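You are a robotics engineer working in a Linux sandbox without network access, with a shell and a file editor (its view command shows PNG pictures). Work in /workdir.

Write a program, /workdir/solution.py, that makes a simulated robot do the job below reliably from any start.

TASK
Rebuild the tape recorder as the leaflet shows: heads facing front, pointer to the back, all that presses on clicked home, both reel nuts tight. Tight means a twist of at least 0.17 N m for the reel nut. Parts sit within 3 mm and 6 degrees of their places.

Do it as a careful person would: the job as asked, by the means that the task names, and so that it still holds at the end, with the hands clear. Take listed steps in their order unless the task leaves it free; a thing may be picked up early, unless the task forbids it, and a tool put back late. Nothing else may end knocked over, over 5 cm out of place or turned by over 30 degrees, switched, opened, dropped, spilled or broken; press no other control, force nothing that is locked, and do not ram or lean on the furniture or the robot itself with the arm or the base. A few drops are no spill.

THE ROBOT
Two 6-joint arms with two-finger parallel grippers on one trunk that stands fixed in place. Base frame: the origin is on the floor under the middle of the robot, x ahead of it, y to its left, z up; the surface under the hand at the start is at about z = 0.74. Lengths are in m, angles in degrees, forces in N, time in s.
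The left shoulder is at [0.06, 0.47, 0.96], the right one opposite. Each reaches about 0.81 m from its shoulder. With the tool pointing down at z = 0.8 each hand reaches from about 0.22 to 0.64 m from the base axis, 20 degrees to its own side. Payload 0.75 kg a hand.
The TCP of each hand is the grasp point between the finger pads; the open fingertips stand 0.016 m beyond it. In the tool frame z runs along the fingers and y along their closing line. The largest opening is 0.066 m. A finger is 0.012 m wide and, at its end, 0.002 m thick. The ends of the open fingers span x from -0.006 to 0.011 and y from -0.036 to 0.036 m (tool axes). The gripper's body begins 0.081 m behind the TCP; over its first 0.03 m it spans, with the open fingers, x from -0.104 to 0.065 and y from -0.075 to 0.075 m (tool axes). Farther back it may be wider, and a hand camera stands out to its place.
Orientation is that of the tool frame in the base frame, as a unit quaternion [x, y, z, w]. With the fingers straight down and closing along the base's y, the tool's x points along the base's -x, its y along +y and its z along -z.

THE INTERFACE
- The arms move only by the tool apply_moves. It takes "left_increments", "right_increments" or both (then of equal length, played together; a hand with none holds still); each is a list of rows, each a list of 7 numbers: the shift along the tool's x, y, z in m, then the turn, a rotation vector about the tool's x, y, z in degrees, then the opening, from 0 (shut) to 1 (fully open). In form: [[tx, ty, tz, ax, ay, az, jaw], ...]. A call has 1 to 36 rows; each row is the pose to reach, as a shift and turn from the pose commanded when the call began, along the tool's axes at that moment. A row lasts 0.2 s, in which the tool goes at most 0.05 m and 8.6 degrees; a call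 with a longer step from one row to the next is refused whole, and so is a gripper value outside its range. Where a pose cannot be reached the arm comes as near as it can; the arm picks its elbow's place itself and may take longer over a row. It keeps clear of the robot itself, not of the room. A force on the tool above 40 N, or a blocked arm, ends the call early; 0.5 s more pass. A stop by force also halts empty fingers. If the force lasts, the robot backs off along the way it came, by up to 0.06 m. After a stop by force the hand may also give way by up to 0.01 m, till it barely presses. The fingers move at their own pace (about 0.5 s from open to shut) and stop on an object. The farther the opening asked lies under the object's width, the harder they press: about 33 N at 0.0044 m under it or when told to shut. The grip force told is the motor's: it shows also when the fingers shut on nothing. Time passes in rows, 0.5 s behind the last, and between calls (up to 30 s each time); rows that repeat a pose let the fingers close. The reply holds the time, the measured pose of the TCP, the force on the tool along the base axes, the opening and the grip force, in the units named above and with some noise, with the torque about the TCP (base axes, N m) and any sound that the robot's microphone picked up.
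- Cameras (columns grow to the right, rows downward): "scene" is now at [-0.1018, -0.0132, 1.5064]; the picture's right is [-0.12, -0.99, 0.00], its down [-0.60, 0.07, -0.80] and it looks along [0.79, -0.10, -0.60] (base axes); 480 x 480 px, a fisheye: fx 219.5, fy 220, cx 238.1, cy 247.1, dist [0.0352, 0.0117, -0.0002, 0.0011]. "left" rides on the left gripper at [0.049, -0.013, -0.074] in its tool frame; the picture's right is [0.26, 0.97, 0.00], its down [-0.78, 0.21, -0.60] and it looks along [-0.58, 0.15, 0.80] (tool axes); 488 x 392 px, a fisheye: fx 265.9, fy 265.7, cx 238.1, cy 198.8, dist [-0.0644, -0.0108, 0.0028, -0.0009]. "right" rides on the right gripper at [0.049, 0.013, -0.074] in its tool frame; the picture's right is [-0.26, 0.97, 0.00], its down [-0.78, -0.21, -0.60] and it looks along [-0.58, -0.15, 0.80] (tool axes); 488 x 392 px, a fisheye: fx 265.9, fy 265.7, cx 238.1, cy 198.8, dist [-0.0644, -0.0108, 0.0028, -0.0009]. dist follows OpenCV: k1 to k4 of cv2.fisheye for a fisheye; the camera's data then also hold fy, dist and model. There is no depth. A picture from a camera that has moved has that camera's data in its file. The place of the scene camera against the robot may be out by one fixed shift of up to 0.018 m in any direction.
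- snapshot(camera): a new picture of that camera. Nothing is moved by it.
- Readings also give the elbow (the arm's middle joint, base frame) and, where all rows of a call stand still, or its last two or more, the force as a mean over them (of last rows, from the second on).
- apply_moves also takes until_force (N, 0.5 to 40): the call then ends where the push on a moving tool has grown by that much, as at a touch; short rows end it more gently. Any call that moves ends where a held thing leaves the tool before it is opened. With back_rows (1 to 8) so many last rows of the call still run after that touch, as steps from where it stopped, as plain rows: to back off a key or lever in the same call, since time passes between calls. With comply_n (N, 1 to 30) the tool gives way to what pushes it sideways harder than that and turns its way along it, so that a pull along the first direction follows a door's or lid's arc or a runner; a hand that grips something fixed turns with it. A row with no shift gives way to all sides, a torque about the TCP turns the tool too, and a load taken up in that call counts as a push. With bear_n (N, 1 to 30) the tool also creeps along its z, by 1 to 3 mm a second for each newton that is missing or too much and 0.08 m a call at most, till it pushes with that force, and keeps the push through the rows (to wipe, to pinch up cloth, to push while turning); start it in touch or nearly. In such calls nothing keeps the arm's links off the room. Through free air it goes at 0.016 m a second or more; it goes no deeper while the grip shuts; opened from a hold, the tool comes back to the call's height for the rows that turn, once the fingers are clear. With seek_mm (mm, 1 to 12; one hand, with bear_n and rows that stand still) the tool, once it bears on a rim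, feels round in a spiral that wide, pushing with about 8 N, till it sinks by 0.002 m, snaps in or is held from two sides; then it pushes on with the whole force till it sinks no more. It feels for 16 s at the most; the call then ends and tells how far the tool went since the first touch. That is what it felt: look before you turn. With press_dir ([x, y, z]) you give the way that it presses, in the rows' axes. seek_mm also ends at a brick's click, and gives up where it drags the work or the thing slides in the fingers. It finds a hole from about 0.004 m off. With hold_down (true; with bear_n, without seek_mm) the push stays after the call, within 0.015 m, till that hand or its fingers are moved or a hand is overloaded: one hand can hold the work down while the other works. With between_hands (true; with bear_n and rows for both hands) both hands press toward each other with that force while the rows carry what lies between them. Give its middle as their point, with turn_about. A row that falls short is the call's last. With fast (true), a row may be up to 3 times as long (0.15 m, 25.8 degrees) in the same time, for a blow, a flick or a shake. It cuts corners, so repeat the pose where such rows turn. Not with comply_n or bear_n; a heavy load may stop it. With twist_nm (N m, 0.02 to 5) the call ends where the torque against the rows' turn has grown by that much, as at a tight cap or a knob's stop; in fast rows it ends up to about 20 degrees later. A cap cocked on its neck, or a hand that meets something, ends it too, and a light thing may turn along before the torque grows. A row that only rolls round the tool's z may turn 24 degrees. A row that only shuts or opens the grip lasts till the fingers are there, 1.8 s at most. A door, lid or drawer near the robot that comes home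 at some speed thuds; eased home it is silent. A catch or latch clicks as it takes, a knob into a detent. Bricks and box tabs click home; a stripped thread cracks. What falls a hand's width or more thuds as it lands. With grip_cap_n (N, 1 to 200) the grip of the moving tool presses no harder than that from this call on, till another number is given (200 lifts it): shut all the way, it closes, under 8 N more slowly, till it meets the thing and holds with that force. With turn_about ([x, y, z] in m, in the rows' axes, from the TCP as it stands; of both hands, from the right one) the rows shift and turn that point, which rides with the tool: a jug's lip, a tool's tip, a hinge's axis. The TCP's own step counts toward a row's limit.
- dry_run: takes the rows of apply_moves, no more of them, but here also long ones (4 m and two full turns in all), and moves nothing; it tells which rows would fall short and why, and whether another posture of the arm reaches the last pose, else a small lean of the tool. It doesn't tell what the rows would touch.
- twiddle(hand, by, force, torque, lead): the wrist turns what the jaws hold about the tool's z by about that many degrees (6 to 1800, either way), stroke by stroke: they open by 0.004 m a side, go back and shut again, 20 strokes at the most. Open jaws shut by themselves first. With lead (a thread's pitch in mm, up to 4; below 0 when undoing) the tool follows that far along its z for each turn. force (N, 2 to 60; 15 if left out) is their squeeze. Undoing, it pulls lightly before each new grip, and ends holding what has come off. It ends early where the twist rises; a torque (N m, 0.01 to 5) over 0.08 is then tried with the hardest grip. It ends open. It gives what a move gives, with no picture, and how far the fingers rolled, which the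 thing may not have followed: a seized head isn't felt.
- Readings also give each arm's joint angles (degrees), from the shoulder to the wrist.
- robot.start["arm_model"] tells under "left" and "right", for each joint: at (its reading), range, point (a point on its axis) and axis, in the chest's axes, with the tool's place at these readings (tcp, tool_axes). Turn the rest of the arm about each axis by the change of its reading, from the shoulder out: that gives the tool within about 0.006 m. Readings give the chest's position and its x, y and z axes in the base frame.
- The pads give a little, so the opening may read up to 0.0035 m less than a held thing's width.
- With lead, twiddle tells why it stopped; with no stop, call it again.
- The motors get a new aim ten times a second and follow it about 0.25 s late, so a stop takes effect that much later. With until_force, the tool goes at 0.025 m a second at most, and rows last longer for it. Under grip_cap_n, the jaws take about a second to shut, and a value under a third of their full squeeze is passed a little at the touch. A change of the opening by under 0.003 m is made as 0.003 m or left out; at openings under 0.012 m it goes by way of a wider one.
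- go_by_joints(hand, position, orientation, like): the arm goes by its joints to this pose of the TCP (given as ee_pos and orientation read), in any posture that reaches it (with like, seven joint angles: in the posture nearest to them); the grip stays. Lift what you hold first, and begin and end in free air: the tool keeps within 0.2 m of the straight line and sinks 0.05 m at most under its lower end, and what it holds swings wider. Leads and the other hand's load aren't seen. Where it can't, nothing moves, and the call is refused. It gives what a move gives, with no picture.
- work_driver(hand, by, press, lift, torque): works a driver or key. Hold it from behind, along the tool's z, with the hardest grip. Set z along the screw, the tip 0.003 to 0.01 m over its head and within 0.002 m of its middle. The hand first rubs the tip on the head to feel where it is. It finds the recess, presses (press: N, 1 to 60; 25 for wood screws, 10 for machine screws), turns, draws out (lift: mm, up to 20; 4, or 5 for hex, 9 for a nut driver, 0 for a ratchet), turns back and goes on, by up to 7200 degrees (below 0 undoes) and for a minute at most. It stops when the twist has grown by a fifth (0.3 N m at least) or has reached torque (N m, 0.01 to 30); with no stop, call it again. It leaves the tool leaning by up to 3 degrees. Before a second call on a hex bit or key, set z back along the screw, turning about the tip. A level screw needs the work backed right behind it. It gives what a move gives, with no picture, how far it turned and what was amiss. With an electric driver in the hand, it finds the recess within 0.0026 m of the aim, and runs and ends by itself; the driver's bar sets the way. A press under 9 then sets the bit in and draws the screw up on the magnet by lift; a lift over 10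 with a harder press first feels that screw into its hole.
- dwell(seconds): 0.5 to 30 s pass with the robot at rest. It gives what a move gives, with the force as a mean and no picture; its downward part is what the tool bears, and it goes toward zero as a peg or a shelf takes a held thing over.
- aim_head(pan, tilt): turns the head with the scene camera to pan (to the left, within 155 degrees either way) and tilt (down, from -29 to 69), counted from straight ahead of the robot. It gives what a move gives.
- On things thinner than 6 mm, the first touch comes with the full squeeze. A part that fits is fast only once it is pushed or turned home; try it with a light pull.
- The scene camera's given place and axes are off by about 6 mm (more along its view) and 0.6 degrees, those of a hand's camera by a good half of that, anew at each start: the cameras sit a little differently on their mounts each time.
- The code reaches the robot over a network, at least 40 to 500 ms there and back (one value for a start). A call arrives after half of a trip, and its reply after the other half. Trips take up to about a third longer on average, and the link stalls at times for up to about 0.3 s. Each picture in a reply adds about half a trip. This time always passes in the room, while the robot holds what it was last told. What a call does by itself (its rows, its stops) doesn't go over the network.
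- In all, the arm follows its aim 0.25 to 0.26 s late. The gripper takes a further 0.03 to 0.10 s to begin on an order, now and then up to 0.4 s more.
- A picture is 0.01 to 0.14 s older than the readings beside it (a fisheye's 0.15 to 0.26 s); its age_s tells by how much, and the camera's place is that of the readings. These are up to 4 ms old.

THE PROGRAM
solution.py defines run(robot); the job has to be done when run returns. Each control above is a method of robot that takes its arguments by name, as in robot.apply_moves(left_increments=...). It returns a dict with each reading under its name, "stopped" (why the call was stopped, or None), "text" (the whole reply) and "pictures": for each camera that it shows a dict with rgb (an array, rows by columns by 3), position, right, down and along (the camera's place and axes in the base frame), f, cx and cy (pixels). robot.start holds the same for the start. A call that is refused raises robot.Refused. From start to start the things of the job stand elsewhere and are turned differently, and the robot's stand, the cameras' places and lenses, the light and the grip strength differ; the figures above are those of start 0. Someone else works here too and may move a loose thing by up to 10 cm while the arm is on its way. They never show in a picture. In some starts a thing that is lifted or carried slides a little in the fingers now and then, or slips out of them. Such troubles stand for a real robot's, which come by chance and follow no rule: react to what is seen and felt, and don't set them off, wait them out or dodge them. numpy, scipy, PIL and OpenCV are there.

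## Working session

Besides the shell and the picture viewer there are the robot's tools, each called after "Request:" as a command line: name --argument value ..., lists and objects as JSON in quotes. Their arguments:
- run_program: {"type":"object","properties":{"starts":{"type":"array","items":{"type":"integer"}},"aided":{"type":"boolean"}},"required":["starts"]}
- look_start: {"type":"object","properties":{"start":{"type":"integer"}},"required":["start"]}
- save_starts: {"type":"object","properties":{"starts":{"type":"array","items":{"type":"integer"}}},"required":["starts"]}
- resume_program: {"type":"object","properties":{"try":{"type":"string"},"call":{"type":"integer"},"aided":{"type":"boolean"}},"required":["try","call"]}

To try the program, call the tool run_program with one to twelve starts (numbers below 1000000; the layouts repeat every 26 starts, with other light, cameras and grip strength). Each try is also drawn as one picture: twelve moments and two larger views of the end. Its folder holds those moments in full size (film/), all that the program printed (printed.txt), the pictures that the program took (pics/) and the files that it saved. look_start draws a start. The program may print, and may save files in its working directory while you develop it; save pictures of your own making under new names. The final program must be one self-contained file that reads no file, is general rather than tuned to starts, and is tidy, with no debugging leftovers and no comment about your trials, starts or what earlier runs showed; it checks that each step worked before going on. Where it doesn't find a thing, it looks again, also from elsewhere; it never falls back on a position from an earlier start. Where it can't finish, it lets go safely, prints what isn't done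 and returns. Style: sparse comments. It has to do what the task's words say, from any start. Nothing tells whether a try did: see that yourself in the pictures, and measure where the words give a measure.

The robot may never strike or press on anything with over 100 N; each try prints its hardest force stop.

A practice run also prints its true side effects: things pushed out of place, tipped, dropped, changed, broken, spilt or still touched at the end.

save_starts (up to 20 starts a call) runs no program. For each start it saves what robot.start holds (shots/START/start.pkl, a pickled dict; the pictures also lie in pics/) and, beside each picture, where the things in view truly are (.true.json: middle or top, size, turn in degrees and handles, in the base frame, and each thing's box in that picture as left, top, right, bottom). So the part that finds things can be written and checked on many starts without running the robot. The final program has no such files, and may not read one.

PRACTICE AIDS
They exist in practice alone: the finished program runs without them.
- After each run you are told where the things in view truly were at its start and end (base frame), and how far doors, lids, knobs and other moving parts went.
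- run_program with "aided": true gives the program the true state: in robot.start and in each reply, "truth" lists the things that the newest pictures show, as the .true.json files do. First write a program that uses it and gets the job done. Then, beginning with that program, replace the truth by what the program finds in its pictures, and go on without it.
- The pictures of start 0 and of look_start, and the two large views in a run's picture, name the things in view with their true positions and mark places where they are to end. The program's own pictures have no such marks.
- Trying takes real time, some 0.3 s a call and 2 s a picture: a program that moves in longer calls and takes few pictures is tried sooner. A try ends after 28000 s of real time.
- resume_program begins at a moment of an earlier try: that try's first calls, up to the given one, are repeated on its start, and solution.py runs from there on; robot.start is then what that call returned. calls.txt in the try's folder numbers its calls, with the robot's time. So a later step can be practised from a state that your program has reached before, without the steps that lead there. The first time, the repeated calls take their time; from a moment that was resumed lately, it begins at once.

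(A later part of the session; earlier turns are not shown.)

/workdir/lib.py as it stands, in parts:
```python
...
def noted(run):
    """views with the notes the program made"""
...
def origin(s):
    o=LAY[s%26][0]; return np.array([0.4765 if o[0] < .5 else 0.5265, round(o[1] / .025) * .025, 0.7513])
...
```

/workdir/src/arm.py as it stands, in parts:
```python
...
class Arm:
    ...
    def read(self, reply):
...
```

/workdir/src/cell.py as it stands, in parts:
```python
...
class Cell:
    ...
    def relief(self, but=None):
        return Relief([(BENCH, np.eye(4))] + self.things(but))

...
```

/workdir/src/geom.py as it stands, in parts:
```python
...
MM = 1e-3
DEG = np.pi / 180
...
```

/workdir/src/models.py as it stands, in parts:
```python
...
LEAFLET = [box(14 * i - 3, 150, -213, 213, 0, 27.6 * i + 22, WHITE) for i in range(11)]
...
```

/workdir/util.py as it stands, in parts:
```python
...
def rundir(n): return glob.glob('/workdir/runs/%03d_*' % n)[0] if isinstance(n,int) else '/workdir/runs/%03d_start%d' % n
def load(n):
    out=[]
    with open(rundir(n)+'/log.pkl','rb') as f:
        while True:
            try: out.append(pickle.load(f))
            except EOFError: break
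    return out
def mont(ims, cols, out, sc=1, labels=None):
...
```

```bash
cd /workdir; cat src/detect.py; cat src/devtools.py src/devwork.py src/dev.py
```

```text
# ---------------------------------------------------------------- finding the parts

def tones(rgb):
    r, g, b = np.moveaxis(np.log(rgb + 10), -1, 0)
    return np.stack([(r + g + b) / 3, r - g, b - (r + g) / 2], -1).astype(np.float32)


# A coat is a paint on a level, a sloping or an upright face.
TONES = (tones(PAINTS[:, None, :3]) - np.outer([0, 0.35, 0.68], X)).reshape(-1, 3).astype(np.float32)
SPREADS = (PAINTS[:, None, [3, 4, 4]] + np.outer([0, 0.4, 1], [0.06, 0.07, 0.04])).reshape(-1, 3).astype(np.float32)
GROUND = (3 * TEAL, 3 * STONE, 3 * CREAM)
STRANGE = 0.5


def coats(eye, rays, placed):
    depth, steep, paint, owner = (a.reshape(rays.shape[:2]) for a in cast(eye, rays.reshape(-1, 3), placed))
    return depth, 3 * paint + np.digitize(steep, (0.2, 0.65)), owner


def surprise(miss, spread):
    return np.minimum(0.5 * ((miss / spread) ** 2).sum(-1) + np.log(spread).sum(-1), STRANGE)


def smooth_ground(tone, inside):
    """The tone of a plain surface without what lies on it."""
    small, inside = tone[::3, ::3], inside[::3, ::3]
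    guess = np.median(small[inside], 0) + 0 * small
    for width, spread in ((16, (0.3, 0.07, 0.07)), (8, (0.22, 0.06, 0.05)), (4, (0.15, 0.05, 0.04)), (3, (0.1, 0.04, 0.03))):
        w = (inside * np.exp(-(((small - guess) / spread) ** 2).sum(-1) ** 2 / 8)).astype(np.float32)
        total = cv2.GaussianBlur(w, (0, 0), width)[..., None]
        guess = (cv2.GaussianBlur(small * w[..., None], (0, 0), width) + 0.02 * guess) / (total + 0.02)
    return cv2.resize(guess.astype(np.float32), None, fx=3, fy=3)[:tone.shape[0], :tone.shape[1]]


def square(n):
    return np.ones((n, n), np.uint8)


class Sight:
    """A located view, compared pixel by pixel with the bare bench."""

    def __init__(self, view, others):
        self.view, self.eye = view, view.T[:3, 3]
        h, w = view.image.shape[:2]
        uv = np.stack(np.meshgrid(np.arange(w), np.arange(h)), -1)
        self.rays = view.rays(uv).astype(np.float32)
        depth, coat, owner = coats(self.eye, self.rays, [(BENCH, np.eye(4))] + others + view.carried())
        self.depth = depth.astype(np.float32)
        self.known = cv2.erode(((owner == 0) & view.inside(uv, 4)).astype(np.uint8), square(5)) > 0
        self.tone = tones(view.image)
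        self.sure = (1 - np.clip((view.image.max(-1, keepdims=True) - 232) / 16, 0, 1) * [0.3, 0.7, 0.7]).astype(np.float32)
        plain = self.known & np.isin(coat, GROUND)
        self.tone -= np.median((self.tone - TONES[coat])[plain], 0) if plain.any() else 0
        mean, spread = TONES[coat], SPREADS[coat]
        grain = ndimage.gaussian_gradient_magnitude(self.tone[..., 0], 0.8)
        rough = np.zeros((h, w), np.float32)
        for k in GROUND:
            inside = self.known & (coat == k)
            if inside[::3, ::3].sum() > 30:
                mean[inside], spread[inside] = smooth_ground(self.tone, inside)[inside], (0.08, 0.035, 0.03)
                core = cv2.erode(inside.astype(np.uint8), square(9)) > 0
                rough[core] = np.clip(grain[core] / (0.008 + 1.2 * np.median(grain[inside])) - 1.5, 0, 4)
        share = cv2.GaussianBlur(plain[::3, ::3].astype(np.float32), (0, 0), 4) + 0.01
        light = cv2.GaussianBlur((plain * (mean - TONES[coat])[..., 0])[::3, ::3], (0, 0), 4) / share
        light = 0.8 * cv2.resize(light, None, fx=3, fy=3)[:h, :w]
        self.tone[..., 0] -= light
        mean[..., 0] -= light * plain
        rim = cv2.dilate((coat // 3 == WOOD).astype(np.uint8), square(7)) | cv2.morphologyEx(
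            (coat == 3 * TEAL).astype(np.uint8), cv2.MORPH_GRADIENT, square(5)) & cv2.dilate((coat == 3 * STONE).astype(np.uint8), square(5))
        spread = cv2.dilate(spread, square(3))
        miss = np.minimum(self.tone - cv2.erode(mean, square(5)), 0) + np.maximum(self.tone - cv2.dilate(mean, square(5)), 0)
        miss[..., 0] *= np.where(miss[..., 0] < 0, np.clip(spread[..., 0] / 0.3, 0.55, 1), 1)
        self.bare = np.minimum(surprise(miss, spread) + rough, STRANGE)
        self.bare[rim > 0] = np.minimum(self.bare, surprise(self.tone - TONES[3 * WOOD + 1], SPREADS[3 * WOOD + 1]))[rim > 0]
        self.odd = self.known & (np.isin(coat, GROUND) | (coat // 3 == WHITE)) & (self.bare > np.where(plain, -4, -1))

    def window(self, p, radius):
        """The rows and columns round a point."""
        u, v = self.view.project(p)
        r = 1.15 * radius / np.linalg.norm(p - self.eye) * self.view.f[0] + 1
        return np.s_[max(0, int(v - r)):max(0, int(v + r + 2)), max(0, int(u - r)):max(0, int(u + r + 2))]

    def coat(self, kind, T, window, hidden=True):
        """The coat that a part would show at each pixel, below 0 where none."""
        depth, coat, _ = coats(self.eye, self.rays[window], [(SHAPES[kind], T)])
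        return np.where(depth < self.depth[window] + 0.002, coat, -1) if hidden else coat

    def gain(self, coat, window, light=0.0, trust=1.0):
        """How much better than the bare bench these coats explain each pixel."""
        miss = (self.tone[window] - TONES[coat] - X * light) * self.sure[window]
        g = self.bare[window] - surprise(miss, SPREADS[coat] * [trust, 1, 1])
        return np.where(self.known[window] & (coat >= 0), np.maximum(g, -5), 0).astype(np.float32)

    def worth(self, kind, T):
        """The evidence for a part, summed over its square millimetres."""
        middle = apply(T, MIDDLES[kind])
        window = self.window(middle, RADII[kind])
        coat = self.coat(kind, T, window)
        if not (coat >= 0).any():
            return 0.0
        light = np.clip(np.median((self.tone[window] - TONES[coat])[coat >= 0, 0]), -0.45, 0.45)
        return self.gain(coat, window, light, 0.8).sum() * self.pixel(middle) ** 2

    def pixel(self, p):
        return np.linalg.norm(p - self.eye) / self.view.f[0] / MM

    def shows(self, p, radius=0.008):
        """The share of the surroundings of a point that is in plain sight."""
        if not self.view.inside(self.view.project(p), 6):
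            return 0.0
        window = self.window(p, radius)
        return float((self.known[window] & (self.depth[window] > np.linalg.norm(p - self.eye) - 0.03)).mean())

    def explain(self, kind, T):
        """Leave out the pixels of a part that has been found."""
        if self.view.inside(self.view.project(apply(T, MIDDLES[kind])), -60):
            window = self.window(apply(T, MIDDLES[kind]), RADII[kind] + 0.008)
            if self.odd[window].size:
                shown = (coats(self.eye, self.rays[window], [(BULKS[kind], T)])[2] >= 0).astype(np.uint8)
                self.known[window] &= shown == 0
                self.odd[window] &= cv2.dilate(shown, square(9)) == 0

    def seeds(self):
        """The middles and areas (mm2) of the patches that nothing explains."""
        odd = self.odd.astype(np.uint8)
        odd = cv2.morphologyEx(cv2.morphologyEx(odd, cv2.MORPH_CLOSE, square(5)), cv2.MORPH_OPEN, square(5))
        _, labels, stats, middles = cv2.connectedComponentsWithStats(odd)
        found = []
        for k in range(1, len(stats)):
            ray = self.view.rays(middles[k])
            level = self.eye[2] + np.median((self.depth * self.rays[..., 2])[(labels == k) & (self.depth < 2)])
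            p = self.eye + ray * (level + 0.006 - self.eye[2]) / ray[2]
            found.append((p, stats[k, 4] * self.pixel(p) ** 2))
        return found


FLOOR = Relief([(BENCH, np.eye(4))])
HEADS, REELS = ('black head', 'red head', 'blue head'), ('red reel', 'silver reel')
SYMMETRIC = ('pinch roller', 'guide roller')
SPINS = {'knob': (12, 360), 'cover': (12, 180), **dict.fromkeys(HEADS, (12, 360)), **dict.fromkeys(REELS, (4, 120))}


def floor_near(p, radius):
    """The heights of the bench round a point."""
    return FLOOR.height(p + np.vstack([ring(0, 0, r, 0, 12) for r in (0, radius / 2, radius)]), 0)


def outward(p):
    """The heading down from the mat's edge that is nearest to a point, and the distance to that edge."""
    d = np.array([MAT[0] - p[0] / MM, p[0] / MM - MAT[1], MAT[2] - p[1] / MM, p[1] / MM - MAT[3]])
    return (np.pi, 0, -np.pi / 2, np.pi / 2)[d.argmax()], d.max() * MM


def rests(kind, p, level):
    """The ways in which a part may rest near p, each with the play of its tilt in degrees."""
    n, span = SPINS.get(kind, (1, 0))
    spins = [about_z(span * DEG * i / n) for i in range(n)]
    heading, distance = outward(p)
    # A roller looks alike from both ends; one that has toppled off the mat points away from it.
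    headings = [about_z(heading + a * DEG) for a in (range(-75, 90, 30) if kind in SYMMETRIC else range(0, 360, 30))]
    if 0 < level < 20:
        return [(R, 5 if kind in HEADS else 0.5) for R in spins] if kind in HEADS + REELS else []
    if kind in HEADS:
        sides = [turn(X * a * np.pi / 2) for a in (1, -1, 2)] + [about_y(a * np.pi / 2) for a in (1, -1)]
        return [(H @ R, 1) for H in headings for R in sides]
    found = [(R, 0.5) for R in spins]
    if kind in ('cap', 'knob', 'nut', 'platform'):
        found.append((about_y(np.pi), 0.5))
    if RADII[kind] < 0.02:
        found += [(H @ about_y(np.pi / 2), 3) for H in headings]
    if level < 0 and distance < RADII[kind]:
        tilts = (28, 40) if RADII[kind] < 0.02 else (14, 22) if kind == 'platform' else (8, 15)
        found += [(turn(about_z(heading)[:, 1] * a * DEG) @ R, 8) for a in tilts for R in spins[::2]]
    return found


def resting(kind, R, level, eye, ray):
    """The pose on a level that has the part's middle on the ray."""
    low = 0 if kind in HEADS and R[2, 2] > 0.9 else (POINTS[kind] @ R[2]).min()
    if kind == 'knob' and abs(R[2, 2]) < 0.1:
        low += 0.0024
    middle = R @ MIDDLES[kind]
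    return pose(eye + ray * (level * MM - low + middle[2] - eye[2]) / ray[2] - middle, R)


def guesses(sight, seed, kind):
    """Poses of a part near the seed, best first, with their worth and their play."""
    ray, found = unit(seed - sight.eye), []
    for level in (TABLE, 0, RACK, DECK):
        p = sight.eye + ray * (level * MM + 0.006 - sight.eye[2]) / ray[2]
        if np.abs(floor_near(p, 0.016) / MM - level).min() > 1:
            continue
        inner, outer = sight.window(p, RADII[kind] + 0.002), sight.window(p, 1.7 * RADII[kind] + 0.004)
        if sight.odd[outer].sum() * sight.pixel(p) ** 2 < 0.15 * (RADII[kind] / MM) ** 2:
            continue
        corner = np.array([outer[1].start - inner[1].start, outer[0].start - inner[0].start])
        gains = {}
        for R, play in rests(kind, p, level):
            coat, total = sight.coat(kind, resting(kind, R, level, sight.eye, ray), inner, False), 0
            for k in np.unique(coat[coat >= 0]):
                if k not in gains:
                    gains[k] = sight.gain(k, outer)
                total = total + cv2.matchTemplate(gains[k], (coat == k).astype(np.float32), cv2.TM_CCORR)
            if gains and np.ndim(total):
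                _, worth, _, shift = cv2.minMaxLoc(total)
                T = resting(kind, R, level, sight.eye, sight.view.rays(sight.view.project(p) + corner + shift))
                if np.abs(floor_near(apply(T, MIDDLES[kind]), 0.004 + (play > 4) * RADII[kind]) / MM - level).min() < 1:
                    found.append((worth * sight.pixel(p) ** 2, T, play))
    return sorted(found, key=lambda g: -g[0])


def fit_part(views, kind, T, stiffness, others, reach=7):
    """The pose that lays a part's edges on the pictures, and those edges."""
    centred = pose(MIDDLES[kind])
    home = T = T @ centred
    while True:
        edges = [Edges(v, [(SHAPES[kind], T @ inv(centred))], others + v.carried(), reach, 2.0) for v in views]
        d, _ = best_nudge(edges, T[:3, 3], stiffness, gap(T, home), reach * np.array([0.5, 0.35, 0.25]))
        for e in edges:
            e.offset = e.offset - (e.slopes(T[:3, 3]) @ d)[:, None]
        T = nudged(T, d)
        if reach <= 3:
            return T @ inv(centred), edges
        reach = max(3, int(reach * 0.65))


def weigh(sights, kind, T, play):
    """Fit a guess to all the sights; gives its evidence and its pose."""
    stiffness = spring((3, 3, 0.2 + 0.2 * play), (play, play, 10))
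    views, guess = [s.view for s in sights], T
    if RADII[kind] > 0.04:
        T, _ = fit_part(views, kind, T, stiffness / 4, [(BENCH, np.eye(4))], 18)
    T, edges = fit_part(views, kind, T, stiffness, [(BENCH, np.eye(4))])
    lines = [(e.support(0.8) - 0.45 * e.weight.sum()) * 3 * s.pixel(T[:3, 3]) for e, s in zip(edges, sights)]
    evidence = np.mean([s.worth(kind, T) for s in sights]) + LINE_WORTH * np.mean(lines)
    middle, R = apply(T, MIDDLES[kind]), T[:3, :3]
    if play < 4:
        R, middle[2] = turn(np.cross(R @ guess[2, :3], Z)) @ R, apply(guess, MIDDLES[kind])[2]
    elif play > 6:
        R = turn(np.cross(R[:, 2], Z)) @ R if R[2, 2] > 0.997 else R
        under = (POINTS[kind] - MIDDLES[kind]) * np.linspace([0, 0, 1], 1, 12)[:, None] @ R.T + middle
        middle[2] += (FLOOR.height(under, 0).clip(max=0) - under[..., 2]).max()
    return evidence, pose(middle - R @ MIDDLES[kind], R)


LINE_WORTH = 15


def identify(sights, seed, kinds):
    """For each kind that may lie at the seed, its best poses with their evidence."""
    rough = {kind: guesses(sights[0], seed, kind) for kind in kinds}
    top = max([g[0][0] for g in rough.values() if g], default=0)
    found = []
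    for kind, options in rough.items():
        tried = []
        for worth, T, play in options:
            if worth < max(0.7 * top - 500, 0.8 * options[0][0] - 200, -200) or len(tried) > 5:
                break
            if kind in HEADS + REELS + ('cover',) or sum(angle(T[:3, 2], a) < 0.2 for a in tried) < 1 + (kind == 'knob'):
                tried.append(T[:3, 2])
                found.append((*weigh(sights, kind, T, play), kind))
    return sorted(found, key=lambda f: -f[0])


def best_sights(sights, p, n=3):
    """The sights that show a point best, from different directions."""
    merit = np.array([s.shows(p) ** 2 / s.pixel(p) ** 2 for s in sights])
    rays, chosen = unit(p - np.array([s.eye for s in sights])), []
    while len(chosen) < n and merit.max() > (0.3 if chosen else 0.1):
        chosen.append(sights[merit.argmax()])
        merit = merit * (1 - np.exp(-((rays - rays[merit.argmax()]) ** 2).sum(1) / 0.05))
    return chosen


class Part:
    """A loose thing: what it may be, and what it is taken for."""

    def __init__(self, options):
        self.options, self.inspected = options, False
        self.evidence, self.T, self.kind = options[0]

    @property
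    def tilt(self):
        return angle(self.T[:3, 2], Z)

    @property
    def lead(self):
        """By what share its evidence beats that of any other kind or way of lying."""
        def differs(T, kind):
            alike = np.diag(self.T[:3, :3].T @ T[:3, :3])
            return kind != self.kind or (abs(alike[2]) if kind in SYMMETRIC else alike[2]) < 0.93 or (kind in HEADS and alike[0] < 0.9)
        return 1 - max([w for w, T, kind in self.options if differs(T, kind)], default=0) / self.evidence

    @property
    def middle(self):
        return apply(self.T, MIDDLES[self.kind])

    @property
    def placed(self):
        return SHAPES[self.kind], self.T

    @property
    def level(self):
        return np.abs(self.T[2, :3]).max() > 0.9995

    def put(self, T):
        self.T, self.options = T, [(self.evidence, T, self.kind)]


def overlap(a, b):
    """Whether the middle of one part lies within the other."""
    def within(part, p):
        p = apply(inv(part.T), p)
        return any((s.normals[:-2] @ p < s.offsets[:-2] + 0.004).all() and abs(p[2] - s.middle[2]) < 0.02 for s in BULKS[part.kind])
    return within(a, b.middle) or within(b, a.middle)


def find_parts(sights, kinds, known=(), hints=()):
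    """All parts of these kinds that the sights show beside the known ones; the hints are tried first."""
    for sight in sights:
        for part in known:
            sight.explain(part.kind, part.T)
    found, tried, hints, seeds = [], [], list(hints), None
    while True:
        if not hints and seeds is None:
            seeds = sorted(((area ** 0.3 / s.pixel(p) * s.shows(p), *p) for s in sights for p, area in s.seeds()
                            if area > 45 and s.pixel(p) < 1.4 and p[0] < 0.26), reverse=True)
        fresh = hints or [np.array(p) for merit, *p in seeds if merit > 1 and all(np.linalg.norm(p - q) > 0.012 for q in tried)]
        if not fresh:
            return found
        p = fresh.pop(0)
        chosen = best_sights(sights, p)
        options = identify(chosen, p, kinds) if chosen else []
        if options and np.linalg.norm(Part(options).middle - p) > 0.006:
            options = sorted(options + identify(chosen, Part(options).middle, [options[0][2]]), key=lambda o: -o[0])
        if options and options[0][0] > 250 and not any(overlap(Part(options), other) for other in [*known, *found]):
            found.append(Part(options))
            seeds = None
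            for s in sights:
                s.explain(found[-1].kind, found[-1].T)
        else:
            tried.append(p)


def sort_out(parts, wanted):
    """Share the wanted kinds out among the parts; gives those that got one."""
    worth = np.array([[max([w for w, _, k in part.options if k == kind], default=0) / part.options[0][0] ** 0.5
                       for kind in wanted] for part in parts]).reshape(len(parts), len(wanted))
    chosen = []
    for i, j in zip(*optimize.linear_sum_assignment(-np.maximum(worth, 0))):
        if worth[i, j] > 5:
            parts[i].evidence, parts[i].T, parts[i].kind = next(o for o in parts[i].options if o[2] == wanted[j])
            chosen.append(parts[i])
    return chosen


def find_leaflet(views):
    """The pose of the leaflet, by its bright border against what lies behind."""
    t = np.linspace(0.03, 0.97, 32)[:, None]
    rim = np.vstack([a + (b - a) * t for a, b in zip(SHEET, np.roll(SHEET, -1, 0))])
    inward = np.repeat(unit(np.roll(SHEET, -2, 0) - np.roll(SHEET, -1, 0)), len(t), 0)
    maps = []
    for view in views:
        h, w = view.image.shape[:2]
        uv = np.stack(np.meshgrid(np.arange(0, w, 4), np.arange(0, h, 4)), -1)
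        depth, _, owner = coats(view.T[:3, 3], view.rays(uv), [(BENCH[:2], np.eye(4))] + view.carried())
        hidden = cv2.resize(cv2.dilate((owner >= 0).astype(np.uint8), square(3)), (w, h)) > 0
        maps.append(np.where(hidden, np.nan, cv2.GaussianBlur(tones(view.image)[..., 0], (0, 0), 1)))
    best = np.array([0.24, 0, 0])
    for span, n, width in (((0.08, 0.08, 0.32), (17, 17, 17), 0.008), ((0.01, 0.01, 0.04), (9, 9, 9), 0.004)):
        grid = np.stack(np.meshgrid(*[np.linspace(-s, s, k) for s, k in zip(span, n)]), -1).reshape(-1, 3) + best
        frames = np.array([pose([x, y, TABLE * MM], about_z(a)) for x, y, a in grid])
        points = np.stack([rim + inward * width, rim - inward * width]) @ np.swapaxes(frames[:, None, :3, :3], -1, -2)
        score = 0
        for view, light in zip(views, maps):
            uv = view.project(points + frames[:, None, None, :3, 3])
            seen = view.inside(uv)
            u, v = np.moveaxis((uv * seen[..., None]).round().astype(int), -1, 0)
            value = np.where(seen, light[v, u], np.nan)
            score = score + np.nansum(np.clip(value[:, 0] - value[:, 1], -0.15, 0.2), 1)
        best = grid[score.argmax()]
    return frames[score.argmax()]

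np.set_printoptions(precision=1, suppress=True, linewidth=220)
U6 = np.repeat([MM, DEG], 3)

def describe(T):
    z = T[:3, 2]
    return '%s hd %d lean %+d' % ((apply(T, PAD) / MM).round().astype(int), np.arctan2(-T[0, 1], T[1, 1]) / DEG, np.arccos(np.clip(-z[2], -1, 1)) / DEG * (1 if T[2, 0] < 0 else -1))

NAMES = {'black head': 'erase', 'red head': 'record', 'blue head': 'play', 'cover': 'cover', 'pinch roller': 'pinch', 'guide roller': 'guide',
         'cap': 'cap', 'knob': 'knob', 'platform': 'platform', 'red reel': 'red tape', 'silver reel': 'silver', 'nut': 'nut'}

def start_number():
    import os
    return int(os.getcwd().split('start')[-1])

def mode():
    return start_number() // 26

def true_origin():
    import os, pickle
    if not hasattr(true_origin, 'O'):
        b = -CELL.arms[0].base[:3, :3].T @ CELL.arms[0].base[:3, 3]
        b = inv(CELL.arms[0].stand(CELL.arms[0].errors))[:3, 3] / 2 + inv(CELL.arms[1].stand(CELL.arms[1].errors))[:3, 3] / 2
        return np.array([0.4765 if b[0] < .5 else 0.5265, round(b[1] / .025) * .025, 0.7513])

def tell(arm, label=''):
    r = arm.reply
    tail = r['text'].split('head pan, tilt')[1].split('\n', 1)[1:]
    tail = ' '.join(tail).replace('\n', ' / ')
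    print(DEV.n, 't%.0f' % r['t'], arm.name[0], label, 'F', arm.force.round(), 'open %.1f' % (arm.opening / MM), tail and '| ' + tail)

def tell_part(label, kind, T):
    P = POINTS[kind]
    c = apply(T, (P.min(0) + P.max(0)) / 2)
    line = '      %s %s at %s yaw %.0f tilt %.0f' % (label, kind, c / MM, np.arctan2(T[1, 0], T[0, 0]) / DEG, angle(T[:3, 2], Z) / DEG)
    things = [t for t in DEV.truth or [] if NAMES[kind] in t['name']]
    if things:
        t = min(things, key=lambda t: np.linalg.norm(np.array(t['centre']) - true_origin() - c))
        line += ' TRUE off %s yaw %.0f tilt %.0f' % ((np.array(t['centre']) - true_origin() - c) / MM, wrap((t['yaw'] + 90) * DEG) / DEG, t['tilt'])
    print(line)

def tell_refit(hold, fits):
    R = hold.arm.tool[:3, :3]
    def local(T):
        M = pose(MIDDLES[hold.part.kind]); d = gap(hold.T @ M, T @ M); return np.r_[d[:3] @ R, d[3:] @ R] / U6
    print('      refit', ' / '.join('%.2f %s' % (s, local(T)) for s, T in fits))

def tell_stock(cell, kept, found):
    for p in cell.loose:
        if p not in kept: print('      gone', p.kind, p.middle / MM)
    for p in found: tell_part('found %.0f lead %.2f' % (p.evidence, p.lead), p.kind, p.T)

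def noted_view(cell, arm, view, before, hold):
    print(DEV.n, 'look', arm.name[0], 'sup %.2f' % view.support, 'corr', gap(before, view.T) / U6)
    DEV.note('view', {'label': hold.part.kind if hold else ''}, dict(T=view.T, tool=arm.tool, mount=arm.mount, q=arm.q, opening=arm.opening, support=view.support,
             held=hold and (hold.part.kind, hold.T), parts=[(p.kind, p.T) for p in cell.loose + cell.fitted], leaflet=cell.backdrop[0][1]))


# ---- development logging wrapper ----
import pickle as _pickle, time as _time, traceback as _tb, sys as _sys


class _Logged:
    def __init__(self, robot):
        self._r = robot
        self.start = robot.start
        self.Refused = robot.Refused
        self._f = open('log.pkl', 'wb')
        self.n = 0
        self.truth = robot.start.get('truth')
        self.note('start', {}, robot.start)

    def note(self, name, kw, res):
        _pickle.dump((self.n, name, kw, res), self._f)
        self._f.flush()

    def keep(self, cell):
        st = {k: v for k, v in vars(cell).items() if k not in ('arms', 'loose', 'fitted', 'backdrop', 'hold')}
        st['arms'] = [{k: v for k, v in vars(a).items() if k != 'robot'} for a in cell.arms]
        st['parts'] = [[vars(p) for p in l] for l in (cell.loose, cell.fitted)]
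        st['leaflet'] = cell.backdrop[0][1]
        _pickle.dump(st, open('keep_%d.pkl' % self.n, 'wb'))

    def back(self, path):
        st = _pickle.load(open(path, 'rb'))
        def make(cls, d):
            o = cls.__new__(cls); vars(o).update(d); return o
        arms = [make(Arm, dict(d, robot=self)) for d in st.pop('arms')]
        loose, fitted = [[make(Part, d) for d in l] for l in st.pop('parts')]
        return make(Fitter, dict(st, arms=arms, loose=loose, fitted=fitted, hold=None, backdrop=[(LEAFLET, st['leaflet'])]))

    def __getattr__(self, name):
        def call(**kw):
            try:
                res = getattr(self._r, name)(**kw)
            except self.Refused as e:
                self.note('refused ' + name, kw, str(e))
                raise
            self.n += 1
            if isinstance(res, dict) and res.get('truth'): self.truth = res['truth']
            self.note(name, kw, res)
            return res
        return call


_run = run


def run(robot):
    global DEV
    DEV = _Logged(robot)
    out, _sys.stdout = _sys.stdout, open('out.txt', 'w', buffering=1)
    t0, c0 = _time.time(), _time.process_time()
    try:
        _run(DEV)
    except Exception:
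        _tb.print_exc(file=_sys.stdout)
        print(_tb.format_exc()[-600:], file=out)
    _sys.stdout = out
    print('real %.0f cpu %.0f calls %d' % (_time.time() - t0, _time.process_time() - c0, DEV.n))
```

```bash
cd /workdir; grep -v "travel miss\| look " runs/010_start13/out.txt | cut -c1-210 | sed -n '18,75p'
```

```text
loose 17
===== black head
      found 1272 lead 0.21 black head at [-54.7 290.8  14.5] yaw -0 tilt 0 TRUE off [ 0.2 -0.8  0.2] yaw 0 tilt 0
   plan black head cost 0.1 left SEAT w 18 [-55 291  21] hd -90 lean -4 -> [-52  38  88] hd -90 lean -4 
      sighted 0.74 [0.3 0.1 0.  0.  0.  0.2] black head at [-54.4 290.9  14.5] yaw 0 tilt 0 TRUE off [-0.1 -0.9  0.2] yaw 0 tilt 0
45 t120 l at the grasp [ 0.6 -0.6  0.7] F [2. 0. 3.] open 29.0 
46 t122 l shut F [ 0. -0.  3.] open 17.3 
      refit 0.63 [1.7 0.  0.1 0.1 0.8 0.4] / 0.51 [ 1.7 -0.   0.1  0.4  1.2  0.7]
      refit 0.58 [-0.   0.   0.1  0.4  0.2 -0. ] / 0.47 [-0.1 -0.1  0.2  2.   0.4  0. ]
      over black head at [-51.9  33.8 104.7] yaw -0 tilt 0 TRUE off [0.4 0.2 1. ] yaw 0 tilt 1
55 t144 l peck black head aim [0. 0.] landed [-0.7  1.  -2.4] F [ 1. -2.  9.] open 17.3 
56 t146 l peck black head aim [ 0.  -0.2] landed [-0.8  1.1 -2.7] F [-2.  2. 10.] open 17.3 
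57 t149 l peck black head aim [ 0.2 -0.2] landed [ 0.1 -1.1 -0.9] F [ 5. -4. 13.] open 17.3 
58 t152 l peck black head aim [0.2 0. ] landed [-0.6 -0.2 -3.2] F [ 4. -3. 10.] open 17.3 
59 t154 l down [-0.5  0.   4.6] F [ 6. -4.  7.] open 17.3 
60 t156 l push 8 [-0.2  0.4  1.3] F [ 3. -3. 19.] open 17.3 | heard: snap
62 t160 l let go F [-3.  3. -1.] open 24.3 
      sighted 0.86 [-0.5 -0.6  0.1  0.6  0.2  0.2] black head at [-52.4  37.3  82.1] yaw 0 tilt 1 TRUE off [0.9 0.7 0.6] yaw 0 tilt 2
66 t166 l MOUNTED black head clicked True F [-2.  2. -4.] open 66.0 
===== red head
      gone nut [-143.  -219.7    7. ]
      found 1848 lead 0.19 red head at [-81.5 251.3   7.7] yaw 99 tilt 90 TRUE off [ 0.  -0.3 -0. ] yaw 23 tilt 90
      found 384 lead 0.05 cap at [-209.2  348.7   -4.2] yaw -21 tilt 90 TRUE off [  71.7 -237.7    8.9] yaw -7 tilt 0
   plan red head cost 5.8 left rest w 18 [-88 250   8] hd 9 lean +0 -> [-161  -12    8] hd 14 lean +0 
      sighted 0.45 [ 0.3  0.1  0.   0.  -0.   0.3] red head at [-81.2 251.3   7.7] yaw 100 tilt 90 TRUE off [-0.3 -0.3 -0. ] yaw 23 tilt 90
75 t199 l at the grasp [ 0.7 -0.1  0.4] F [ 2. -1.  3.] open 29.0 
76 t201 l shut F [-1.  1.  3.] open 17.3 
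      refit 0.43 [ 1.2  0.1  0.1  0.   0.3 -0.4] / 0.32 [ 1.   0.2  0.4  0.   1.5 -0.7]
      refit 0.23 [-0.   0.  -0.   0.1  0.2 -0.2] / 0.12 [-0.1  0.1  0.1  0.3  1.  -0.3]
82 t214 l set down [ 0.6  0.4 -0.8] F [ 1. -1.  2.] open 17.3 
84 t218 l let go F [-0.  0. -1.] open 24.3 
      gone platform [-170.    57.6    6.2]
      found 5180 lead 0.02 cover at [-127.8   63.2    7.6] yaw 130 tilt 0 TRUE off [-30.7 282.8  -0.9] yaw 63 tilt 0
      found 1455 lead 0.20 red head at [-155.1  -10.5    7.7] yaw 106 tilt 90 TRUE off [ 0.6 -0.5 -0. ] yaw 28 tilt 90
      found 1535 lead 0.18 nut at [-145.6 -219.8    7. ] yaw -0 tilt 0 TRUE off [ 1.1 -0.2 -0.3] yaw 0 tilt 0
Trying again: no hand can take the red head to its place.
Trying again: no hand can take the red head to its place.
Trying again: no hand can take the red head to its place.
Trying again: no hand can take the red head to its place.
Trying again: no hand can take the red head to its place.
Trying again: no hand can take the red head to its place.
Trying again: no hand can take the red head to its place.
Trying again: no hand can take the red head to its place.
Trying again: no hand can take the red head to its place.
Trying again: no hand can take the red head to its place.
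Trying again: no hand can take the red head to its place.
Trying again: no hand can take the red head to its place.
Trying again: no hand can take the red head to its place.
LOST the red head could not be fitted
===== blue head
      found 1788 lead 0.27 blue head at [-54.4 328.5  14.7] yaw -0 tilt 1 TRUE off [-0.1 -0.5  0. ] yaw 0 tilt 0
   plan blue head cost 0.3 left SEAT w 18 [-55 329  21] hd 89 lean -5 -> [-52 -22  88] hd 90 lean -4 
      sighted 0.76 [ 0.3  0.2  0.  -0.   0.  -0. ] blue head at [-54.1 328.7  14.7] yaw -0 tilt 1 TRUE off [-0.4 -0.7  0. ] yaw 0 tilt 0
111 t305 l at the grasp [ 0.2 -0.6  0. ] F [ 1. -1.  2.] open 29.0 
112 t306 l shut F [ 1. -0.  3.] open 17.3 
      refit 0.41 [-0.8  0.4 -0.2  0.3  0.8 -0.1] / 0.29 [-1.   0.5  0.4  0.4  1.3 -0.4]
      refit 0.47 [-0.1  0.   0.2 -0.  -1.1 -0.1] / 0.36 [-0.4  0.1  1.1 -0.1 -1.4 -0.2]
      over blue head at [-51.1 -23.5 104.9] yaw -0 tilt 1 TRUE off [ 0.6 -0.5  0.8] yaw -1 tilt 2
```

```bash
cd /workdir; cat lib.py util.py; cat t_plan.py
```

```text
import re
for _f in ['geom','solids','models','arm','locate','plan','detect','grips','devtools']: exec(open(f'/workdir/src/{_f}.py').read())
from util import *
np.set_printoptions(precision=2,suppress=True,linewidth=200)
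def draw(view, edge_sets, sc=2, roi=None):
    im=cv2.resize(np.clip(view.image,0,255).astype(np.uint8),None,fx=sc,fy=sc,interpolation=cv2.INTER_CUBIC)
    for e in edge_sets:
        ok=(e.strength*np.exp(-.5*e.offset**2)).max(1,initial=0)
        for p,o in zip(e.uv,ok):
            q=(p+.5)*sc-.5
            cv2.circle(im,(int(q[0]*16),int(q[1]*16)),12,(0,255,0) if o>.4 else (255,0,255),-1,cv2.LINE_AA,4)
    if roi is not None:
        x,y,r=roi; im=cv2.getRectSubPix(im,(int(2*r*sc),int(2*r*sc)),(float(x*sc),float(y*sc)))
    return im[::-1,::-1]
def render(view, placed):
    h,w=view.image.shape[:2]
    uv=np.stack(np.meshgrid(np.arange(w),np.arange(h)),-1).reshape(-1,2)
    _,sh,p,_=cast(view.T[:3,3],view.rays(uv),placed)
    return (PAINTS[p,:3]*np.exp(-.7*sh[:,None])).reshape(h,w,3).clip(0,255).astype(np.uint8)
def views(run):
    out={};last=None
    for n,name,kw,res in load(run):
        if isinstance(res,dict) and 't' in res: last=res
        if isinstance(res,dict):
            for c,p in res.get('pictures',{}).items():
                v=View(p);v.name=c;v.read=last;v.T0=v.T.copy();v.truth=res.get('truth');v.n=n
                if c!='scene': v.tool=pose(last[c+'_ee_pos'],Rotation.from_quat(last[c+'_orientation']).as_matrix());v.open=last[c+'_opening']
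                out[n if n else c]=v
    return out
def noted(run):
    """views with the notes the program made"""
    out=[];v=None;last=None
    for n,name,kw,res in load(run):
        if isinstance(res,dict) and 't' in res: last=res
        if name=='snapshot':
            c=kw['camera'];v=View(res['pictures'][c]);v.name=c;v.n=n;v.truth=res.get('truth');v.read=last;v.T0=v.T.copy()
        if name=='view':
            v.label=kw['label'];v.info=res;v.T=res['T'].copy()
            if 'mount' in res: v.riders=[(s,inv(res['mount'])@T) for s,T in fingers(res['opening'])]
            out.append(v)
    return out
def u8(v): return np.clip(v.image,0,255).astype(np.uint8)
def crop(v,p,r,size=240,im=None,gamma=1):
    uv=v.project(np.asarray(p,float)); rp=r/np.linalg.norm(p-v.T[:3,3])*v.f[0]
    s=size/(2*rp); M=np.array([[-s,0,size/2+s*uv[0]],[0,-s,size/2+s*uv[1]]])
    out=cv2.warpAffine(u8(v) if im is None else im,M,(size,size),flags=cv2.INTER_CUBIC)
    return (255*(out/255.)**gamma).astype(np.uint8),M
LAY=pickle.load(open('/workdir/layouts.pkl','rb'))
def origin(s):
    o=LAY[s%26][0]; return np.array([0.4765 if o[0] < .5 else 0.5265, round(o[1] / .025) * .025, 0.7513])
S9=[0,1,2,3,6,8,11,12,13,14,17,19]
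import pickle, glob, numpy as np, cv2
def rundir(n): return glob.glob('/workdir/runs/%03d_*' % n)[0] if isinstance(n,int) else '/workdir/runs/%03d_start%d' % n
def load(n):
    out=[]
    with open(rundir(n)+'/log.pkl','rb') as f:
        while True:
            try: out.append(pickle.load(f))
            except EOFError: break
    return out
def mont(ims, cols, out, sc=1, labels=None):
    L=[]
    for i,a in enumerate(ims):
        if sc!=1: a=cv2.resize(a,None,fx=sc,fy=sc,interpolation=cv2.INTER_CUBIC if sc>1 else cv2.INTER_AREA)
        a=np.ascontiguousarray(a).copy()
        if labels is not None: cv2.putText(a,str(labels[i]),(3,14),0,0.5,(255,255,0),1)
        L.append(a)
    H=max(a.shape[0] for a in L);W=max(a.shape[1] for a in L)
    rows=(len(L)+cols-1)//cols
    M=np.zeros((rows*H,cols*W,3),np.uint8)
    for i,a in enumerate(L): M[i//cols*H:i//cols*H+a.shape[0],i%cols*W:i%cols*W+a.shape[1]]=a
    cv2.imwrite(out,M[...,::-1])
from t_id import *
import fake
LEAF=pickle.load(open('leaf.pkl','rb'))
import os
if not os.path.exists('found.pkl'):
    F={}
    for s in S9:
        V=[v for v in noted((9,s))[:16] if v.info['support']>.5]; S=[Sight(v,[(LEAFLET,LEAF[s])]) for v in V]
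        P=find_parts(S,list(SHAPES),hints=[np.array([*p,16])*MM for p in STANDS+SLOTS]); P=sort_out(P,[k for k,ss,_,_ in STEPS for _ in ss])
        F[s]=[p.options if p.options[0][2]==p.kind else [(p.evidence,p.T,p.kind)] for p in P]
    pickle.dump(F,open('found.pkl','wb'))
F=pickle.load(open('found.pkl','rb'))
for s in map(int,sys.argv[1:]):
    f=fake.Fake(s,globals()); arms=[Arm(f,h,pose(origin(s))) for h in ('left','right')]
    loose=[Part(o) for o in F[s]]; fitted=[]; print('start',s,origin(s)/MM)
    for kind,seats,entry,click in STEPS:
        seats=list(seats)
        while seats:
            p=next(p for p in loose if p.kind==kind)
            for i in range(5):
                R=Relief([(BENCH,np.eye(4)),(LEAFLET,LEAF[s])]+[q.placed for q in loose+fitted]); t=time.time()
                try: a,G,D,w,final,_=plan_move(arms,p,seats,R,-origin(s)[1],np.zeros)
                except Trouble as e: print('   FAIL',e,p.middle/MM,p.tilt/DEG); p.T=seats[0]; break
                if time.time()-t>6: print('   slow',time.time()-t)
                p.T=D@inv(G)@p.T
                if final: break
            loose.remove(p); fitted.append(p); seats.pop(int(np.argmin([np.linalg.norm(S[:3,3]-p.T[:3,3]) for S in seats])))
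```

```bash
cd /workdir; ls runs/010_start13/ runs/010_start26 runs/010_start28 runs/010_start38; cat > kb.py <<'E'
from lib import *
for _f in ['cell','work','devwork']: exec(open(f'/workdir/src/{_f}.py').read())
import glob,sys
def back(run,n=None):
    fs=sorted(glob.glob(rundir(run)+'/keep_*.pkl'),key=lambda f:int(f.split('_')[-1][:-4]))
    f=fs[-1] if n is None else [f for f in fs if int(f.split('_')[-1][:-4])<=n][-1]
    st=pickle.load(open(f,'rb'))
    def make(cls,d):
        o=cls.__new__(cls); vars(o).update(d); return o
    arms=[make(Arm,dict(d,robot=None)) for d in st.pop('arms')]
    loose,fitted=[[make(Part,d) for d in l] for l in st.pop('parts')]
    return make(Fitter,dict(st,arms=arms,loose=loose,fitted=fitted,hold=None,backdrop=[(LEAFLET,st['leaflet'])]))
E
cat > t1.py <<'E'
from kb import *
c=back((10,13),100)
for p in c.loose+c.fitted: print(p.kind,p.middle/MM,p.tilt/DEG,p.evidence)
R=c.relief()
im=np.clip((R.maps[0]/MM+12)*2.5,0,255).astype(np.uint8)
im=cv2.applyColorMap(np.clip((R.maps[0]/MM+12)*7,0,255).astype(np.uint8),cv2.COLORMAP_JET)
cv2.imwrite('v/a.png',im[150:650,200:1100][::-1,::-1])
E
python t1.py
```

```text
runs/010_start13/:
calls.txt
film
film.png
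keep_100.pkl
keep_134.pkl
keep_34.pkl
keep_517.pkl
keep_66.pkl
log.pkl
out.txt
pics
printed.txt
solution.py

runs/010_start26:
calls.txt
film
film.png
keep_107.pkl
keep_137.pkl
keep_166.pkl
keep_349.pkl
keep_35.pkl
keep_405.pkl
keep_579.pkl
keep_79.pkl
log.pkl
out.txt
pics
printed.txt
solution.py

runs/010_start28:
calls.txt
film
film.png
keep_116.pkl
keep_177.pkl
keep_252.pkl
keep_278.pkl
keep_35.pkl
keep_484.pkl
keep_560.pkl
keep_90.pkl
log.pkl
out.txt
pics
printed.txt
solution.py

runs/010_start38:
calls.txt
film
film.png
keep_115.pkl
keep_143.pkl
keep_169.pkl
keep_234.pkl
keep_279.pkl
keep_35.pkl
keep_61.pkl
keep_87.pkl
log.pkl
out.txt
pics
printed.txt
solution.py
red reel [ 65.28 318.44  14.86] 0.00019885779358028738 14800.982488109325
silver reel [  64.86 -318.41   14.86] 0.00014851980930035027 22927.391935102223
blue head [-52.36 328.92  18.76] 1.8440074596086824 830.8805871221662
cover [-156.41  347.11    7.65] 0.0 26349.73607827193
platform [  57.41 -201.25    6.17] 0.00020909263472062873 10489.966558366235
knob [-169.03  182.84    8.73] 3.4150945850063763e-06 2518.1383688638825
nut [-130.03 -297.47    6.96] 0.0 2359.2955876570304
guide roller [ -61.88 -215.29    6.95] 0.0 1803.0541756792236
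guide roller [-216.19  -69.37   -1.79] 90.00000039317148 1016.4391667810787
pinch roller [ 168.14 -204.     -4.66] 0.0 2965.81587094165
cap [ -71.75 -350.88    4.98] 0.0 1383.6536810592293
cap [-136.51  110.58    4.98] 0.0 1597.7360499248905
cap [-207.12 -123.75   -6.62] 0.0 1418.7472159900403
platform [-153.82   18.34    6.17] 8.537736462515939e-07 5066.967594289269
red head [-159.89   -9.99    7.7 ] 90.0000299416685 1454.5363974116653
nut [-145.57 -219.83    6.96] 0.0 1535.2285021623052
black head [-50.25  38.    86.5 ] 0.0 1272.0116622683813
```

View /workdir/v/a.png

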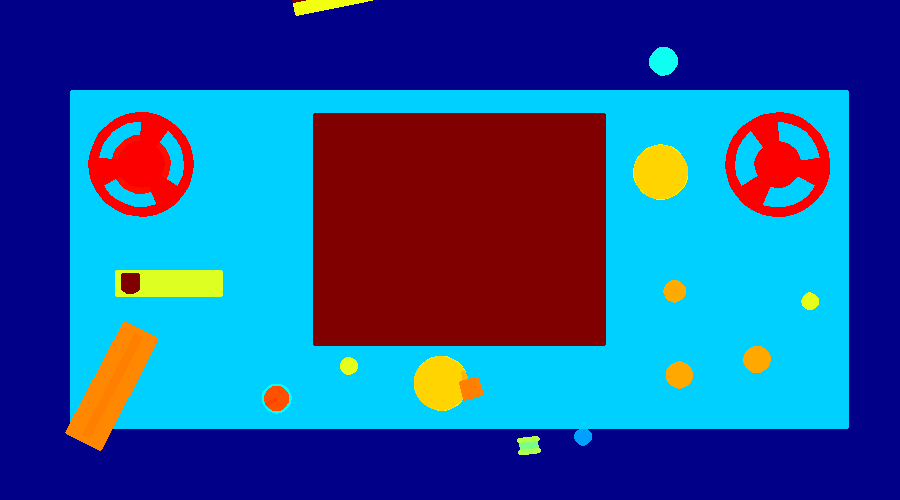

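```bash
cd /workdir; cat > t1.py <<'E'
from kb import *
V=[v for v in noted((10,13)) if 76<v.n<104]
print([(v.n,v.name) for v in V])
mont([u8(v)[::-1,::-1] for v in V[:9]],3,'v/a.png',0.9,[v.n for v in V])
for v in V[-5:]:
    print(v.n,[(t['name'],((np.array(t['centre'])-origin(13))/MM).round()) for t in v.truth or [] if 'plat' in t['name'] or 'cover' in t['name']])
E
python t1.py; grep -n "gone\|found" runs/010_start13/out.txt | sed -n 18,40p | cut -c1-200
```

```text
[(79, 'left'), (81, 'left'), (88, 'left'), (90, 'left'), (102, 'left')]
79 [('reel platform', array([-171.,   58.,    6.])), ('reel platform', array([  57., -200.,    6.])), ('head cover', array([-158.,  346.,    7.]))]
81 [('reel platform', array([-171.,   58.,    6.])), ('reel platform', array([  57., -200.,    6.])), ('head cover', array([-158.,  346.,    7.]))]
88 [('reel platform', array([-151.,   35.,    6.])), ('reel platform', array([  57., -200.,    6.])), ('head cover', array([-158.,  346.,    7.]))]
90 [('reel platform', array([-151.,   35.,    6.])), ('reel platform', array([  57., -200.,    6.])), ('head cover', array([-158.,  346.,    7.]))]
102 [('reel platform', array([-151.,   35.,    6.])), ('reel platform', array([  57., -200.,    6.])), ('head cover', array([-158.,  346.,    7.]))]
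56:      found 1272 lead 0.21 black head at [-54.7 290.8  14.5] yaw -0 tilt 0 TRUE off [ 0.2 -0.8  0.2] yaw 0 tilt 0
84:      gone nut [-143.  -219.7    7. ]
85:      found 1848 lead 0.19 red head at [-81.5 251.3   7.7] yaw 99 tilt 90 TRUE off [ 0.  -0.3 -0. ] yaw 23 tilt 90
86:      found 384 lead 0.05 cap at [-209.2  348.7   -4.2] yaw -21 tilt 90 TRUE off [  71.7 -237.7    8.9] yaw -7 tilt 0
104:      gone platform [-170.    57.6    6.2]
105:      found 5180 lead 0.02 cover at [-127.8   63.2    7.6] yaw 130 tilt 0 TRUE off [-30.7 282.8  -0.9] yaw 63 tilt 0
106:      found 1455 lead 0.20 red head at [-155.1  -10.5    7.7] yaw 106 tilt 90 TRUE off [ 0.6 -0.5 -0. ] yaw 28 tilt 90
107:      found 1535 lead 0.18 nut at [-145.6 -219.8    7. ] yaw -0 tilt 0 TRUE off [ 1.1 -0.2 -0.3] yaw 0 tilt 0
127:      found 1788 lead 0.27 blue head at [-54.4 328.5  14.7] yaw -0 tilt 1 TRUE off [-0.1 -0.5  0. ] yaw 0 tilt 0
195:      found 12375 lead 0.45 cover at [-44.8   2.7  75.7] yaw -0 tilt 0 TRUE off [ 0.3 -0.7 18. ] yaw 0 tilt 0
200:      found 3332 lead 1.00 cover at [-32.6  11.1  75.6] yaw -0 tilt 0 TRUE off [-11.9  -9.1  18.1] yaw 0 tilt 0
201:      found 871 lead 0.01 guide roller at [-35.3 -62.7  77.8] yaw 175 tilt 90 TRUE off [ -26.2 -152.3  -71.1] yaw 123 tilt 0
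211:      found 6080 lead 0.43 platform at [-37.3   4.   74.2] yaw 179 tilt 180 TRUE off [-114.2   31.   -68.5] yaw 171 tilt 0
212:      found 1124 lead 0.11 guide roller at [-32.6  54.6  74.9] yaw -1 tilt 0 TRUE off [-184.9 -124.6  -76.2] yaw 1 tilt 90
213:      found 2676 lead 0.71 platform at [-36.9 -51.4  74.2] yaw 180 tilt 180 TRUE off [-114.6   86.4  -68.5] yaw 171 tilt 0
214:      found 662 lead 0.24 guide roller at [-31.3  39.   77.8] yaw 177 tilt 90 TRUE off [-186.2 -109.   -79.1] yaw 1 tilt 90
219:      gone guide roller [-32.6  54.6  74.9]
220:      found 15439 lead 0.62 platform at [-151.7   34.9    6.2] yaw 0 tilt 0 TRUE off [ 0.2  0.1 -0.5] yaw 171 tilt 0
221:      found 895 lead 0.15 guide roller at [-219.   -69.    -1.8] yaw 174 tilt 90 TRUE off [ 1.5 -1.   0.5] yaw 1 tilt 90
222:      found 10242 lead 1.00 cover at [ -2.1 -23.2  75.7] yaw -2 tilt 0 TRUE off [-42.4  25.2  18. ] yaw 0 tilt 2
227:      found 4384 lead 0.42 platform at [-39.7  -0.6  74.2] yaw -180 tilt 180 TRUE off [-111.8   35.6  -68.5] yaw 171 tilt 0
228:      found 3163 lead 1.60 platform at [-41.9 -43.   74.2] yaw 179 tilt 180 TRUE off [-109.6   78.   -68.5] yaw 171 tilt 0
229:      found 1516 lead 0.24 platform at [-45.1  53.3  74.2] yaw -180 tilt 180 TRUE off [-106.4  -18.3  -68.5] yaw 171 tilt 0
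```

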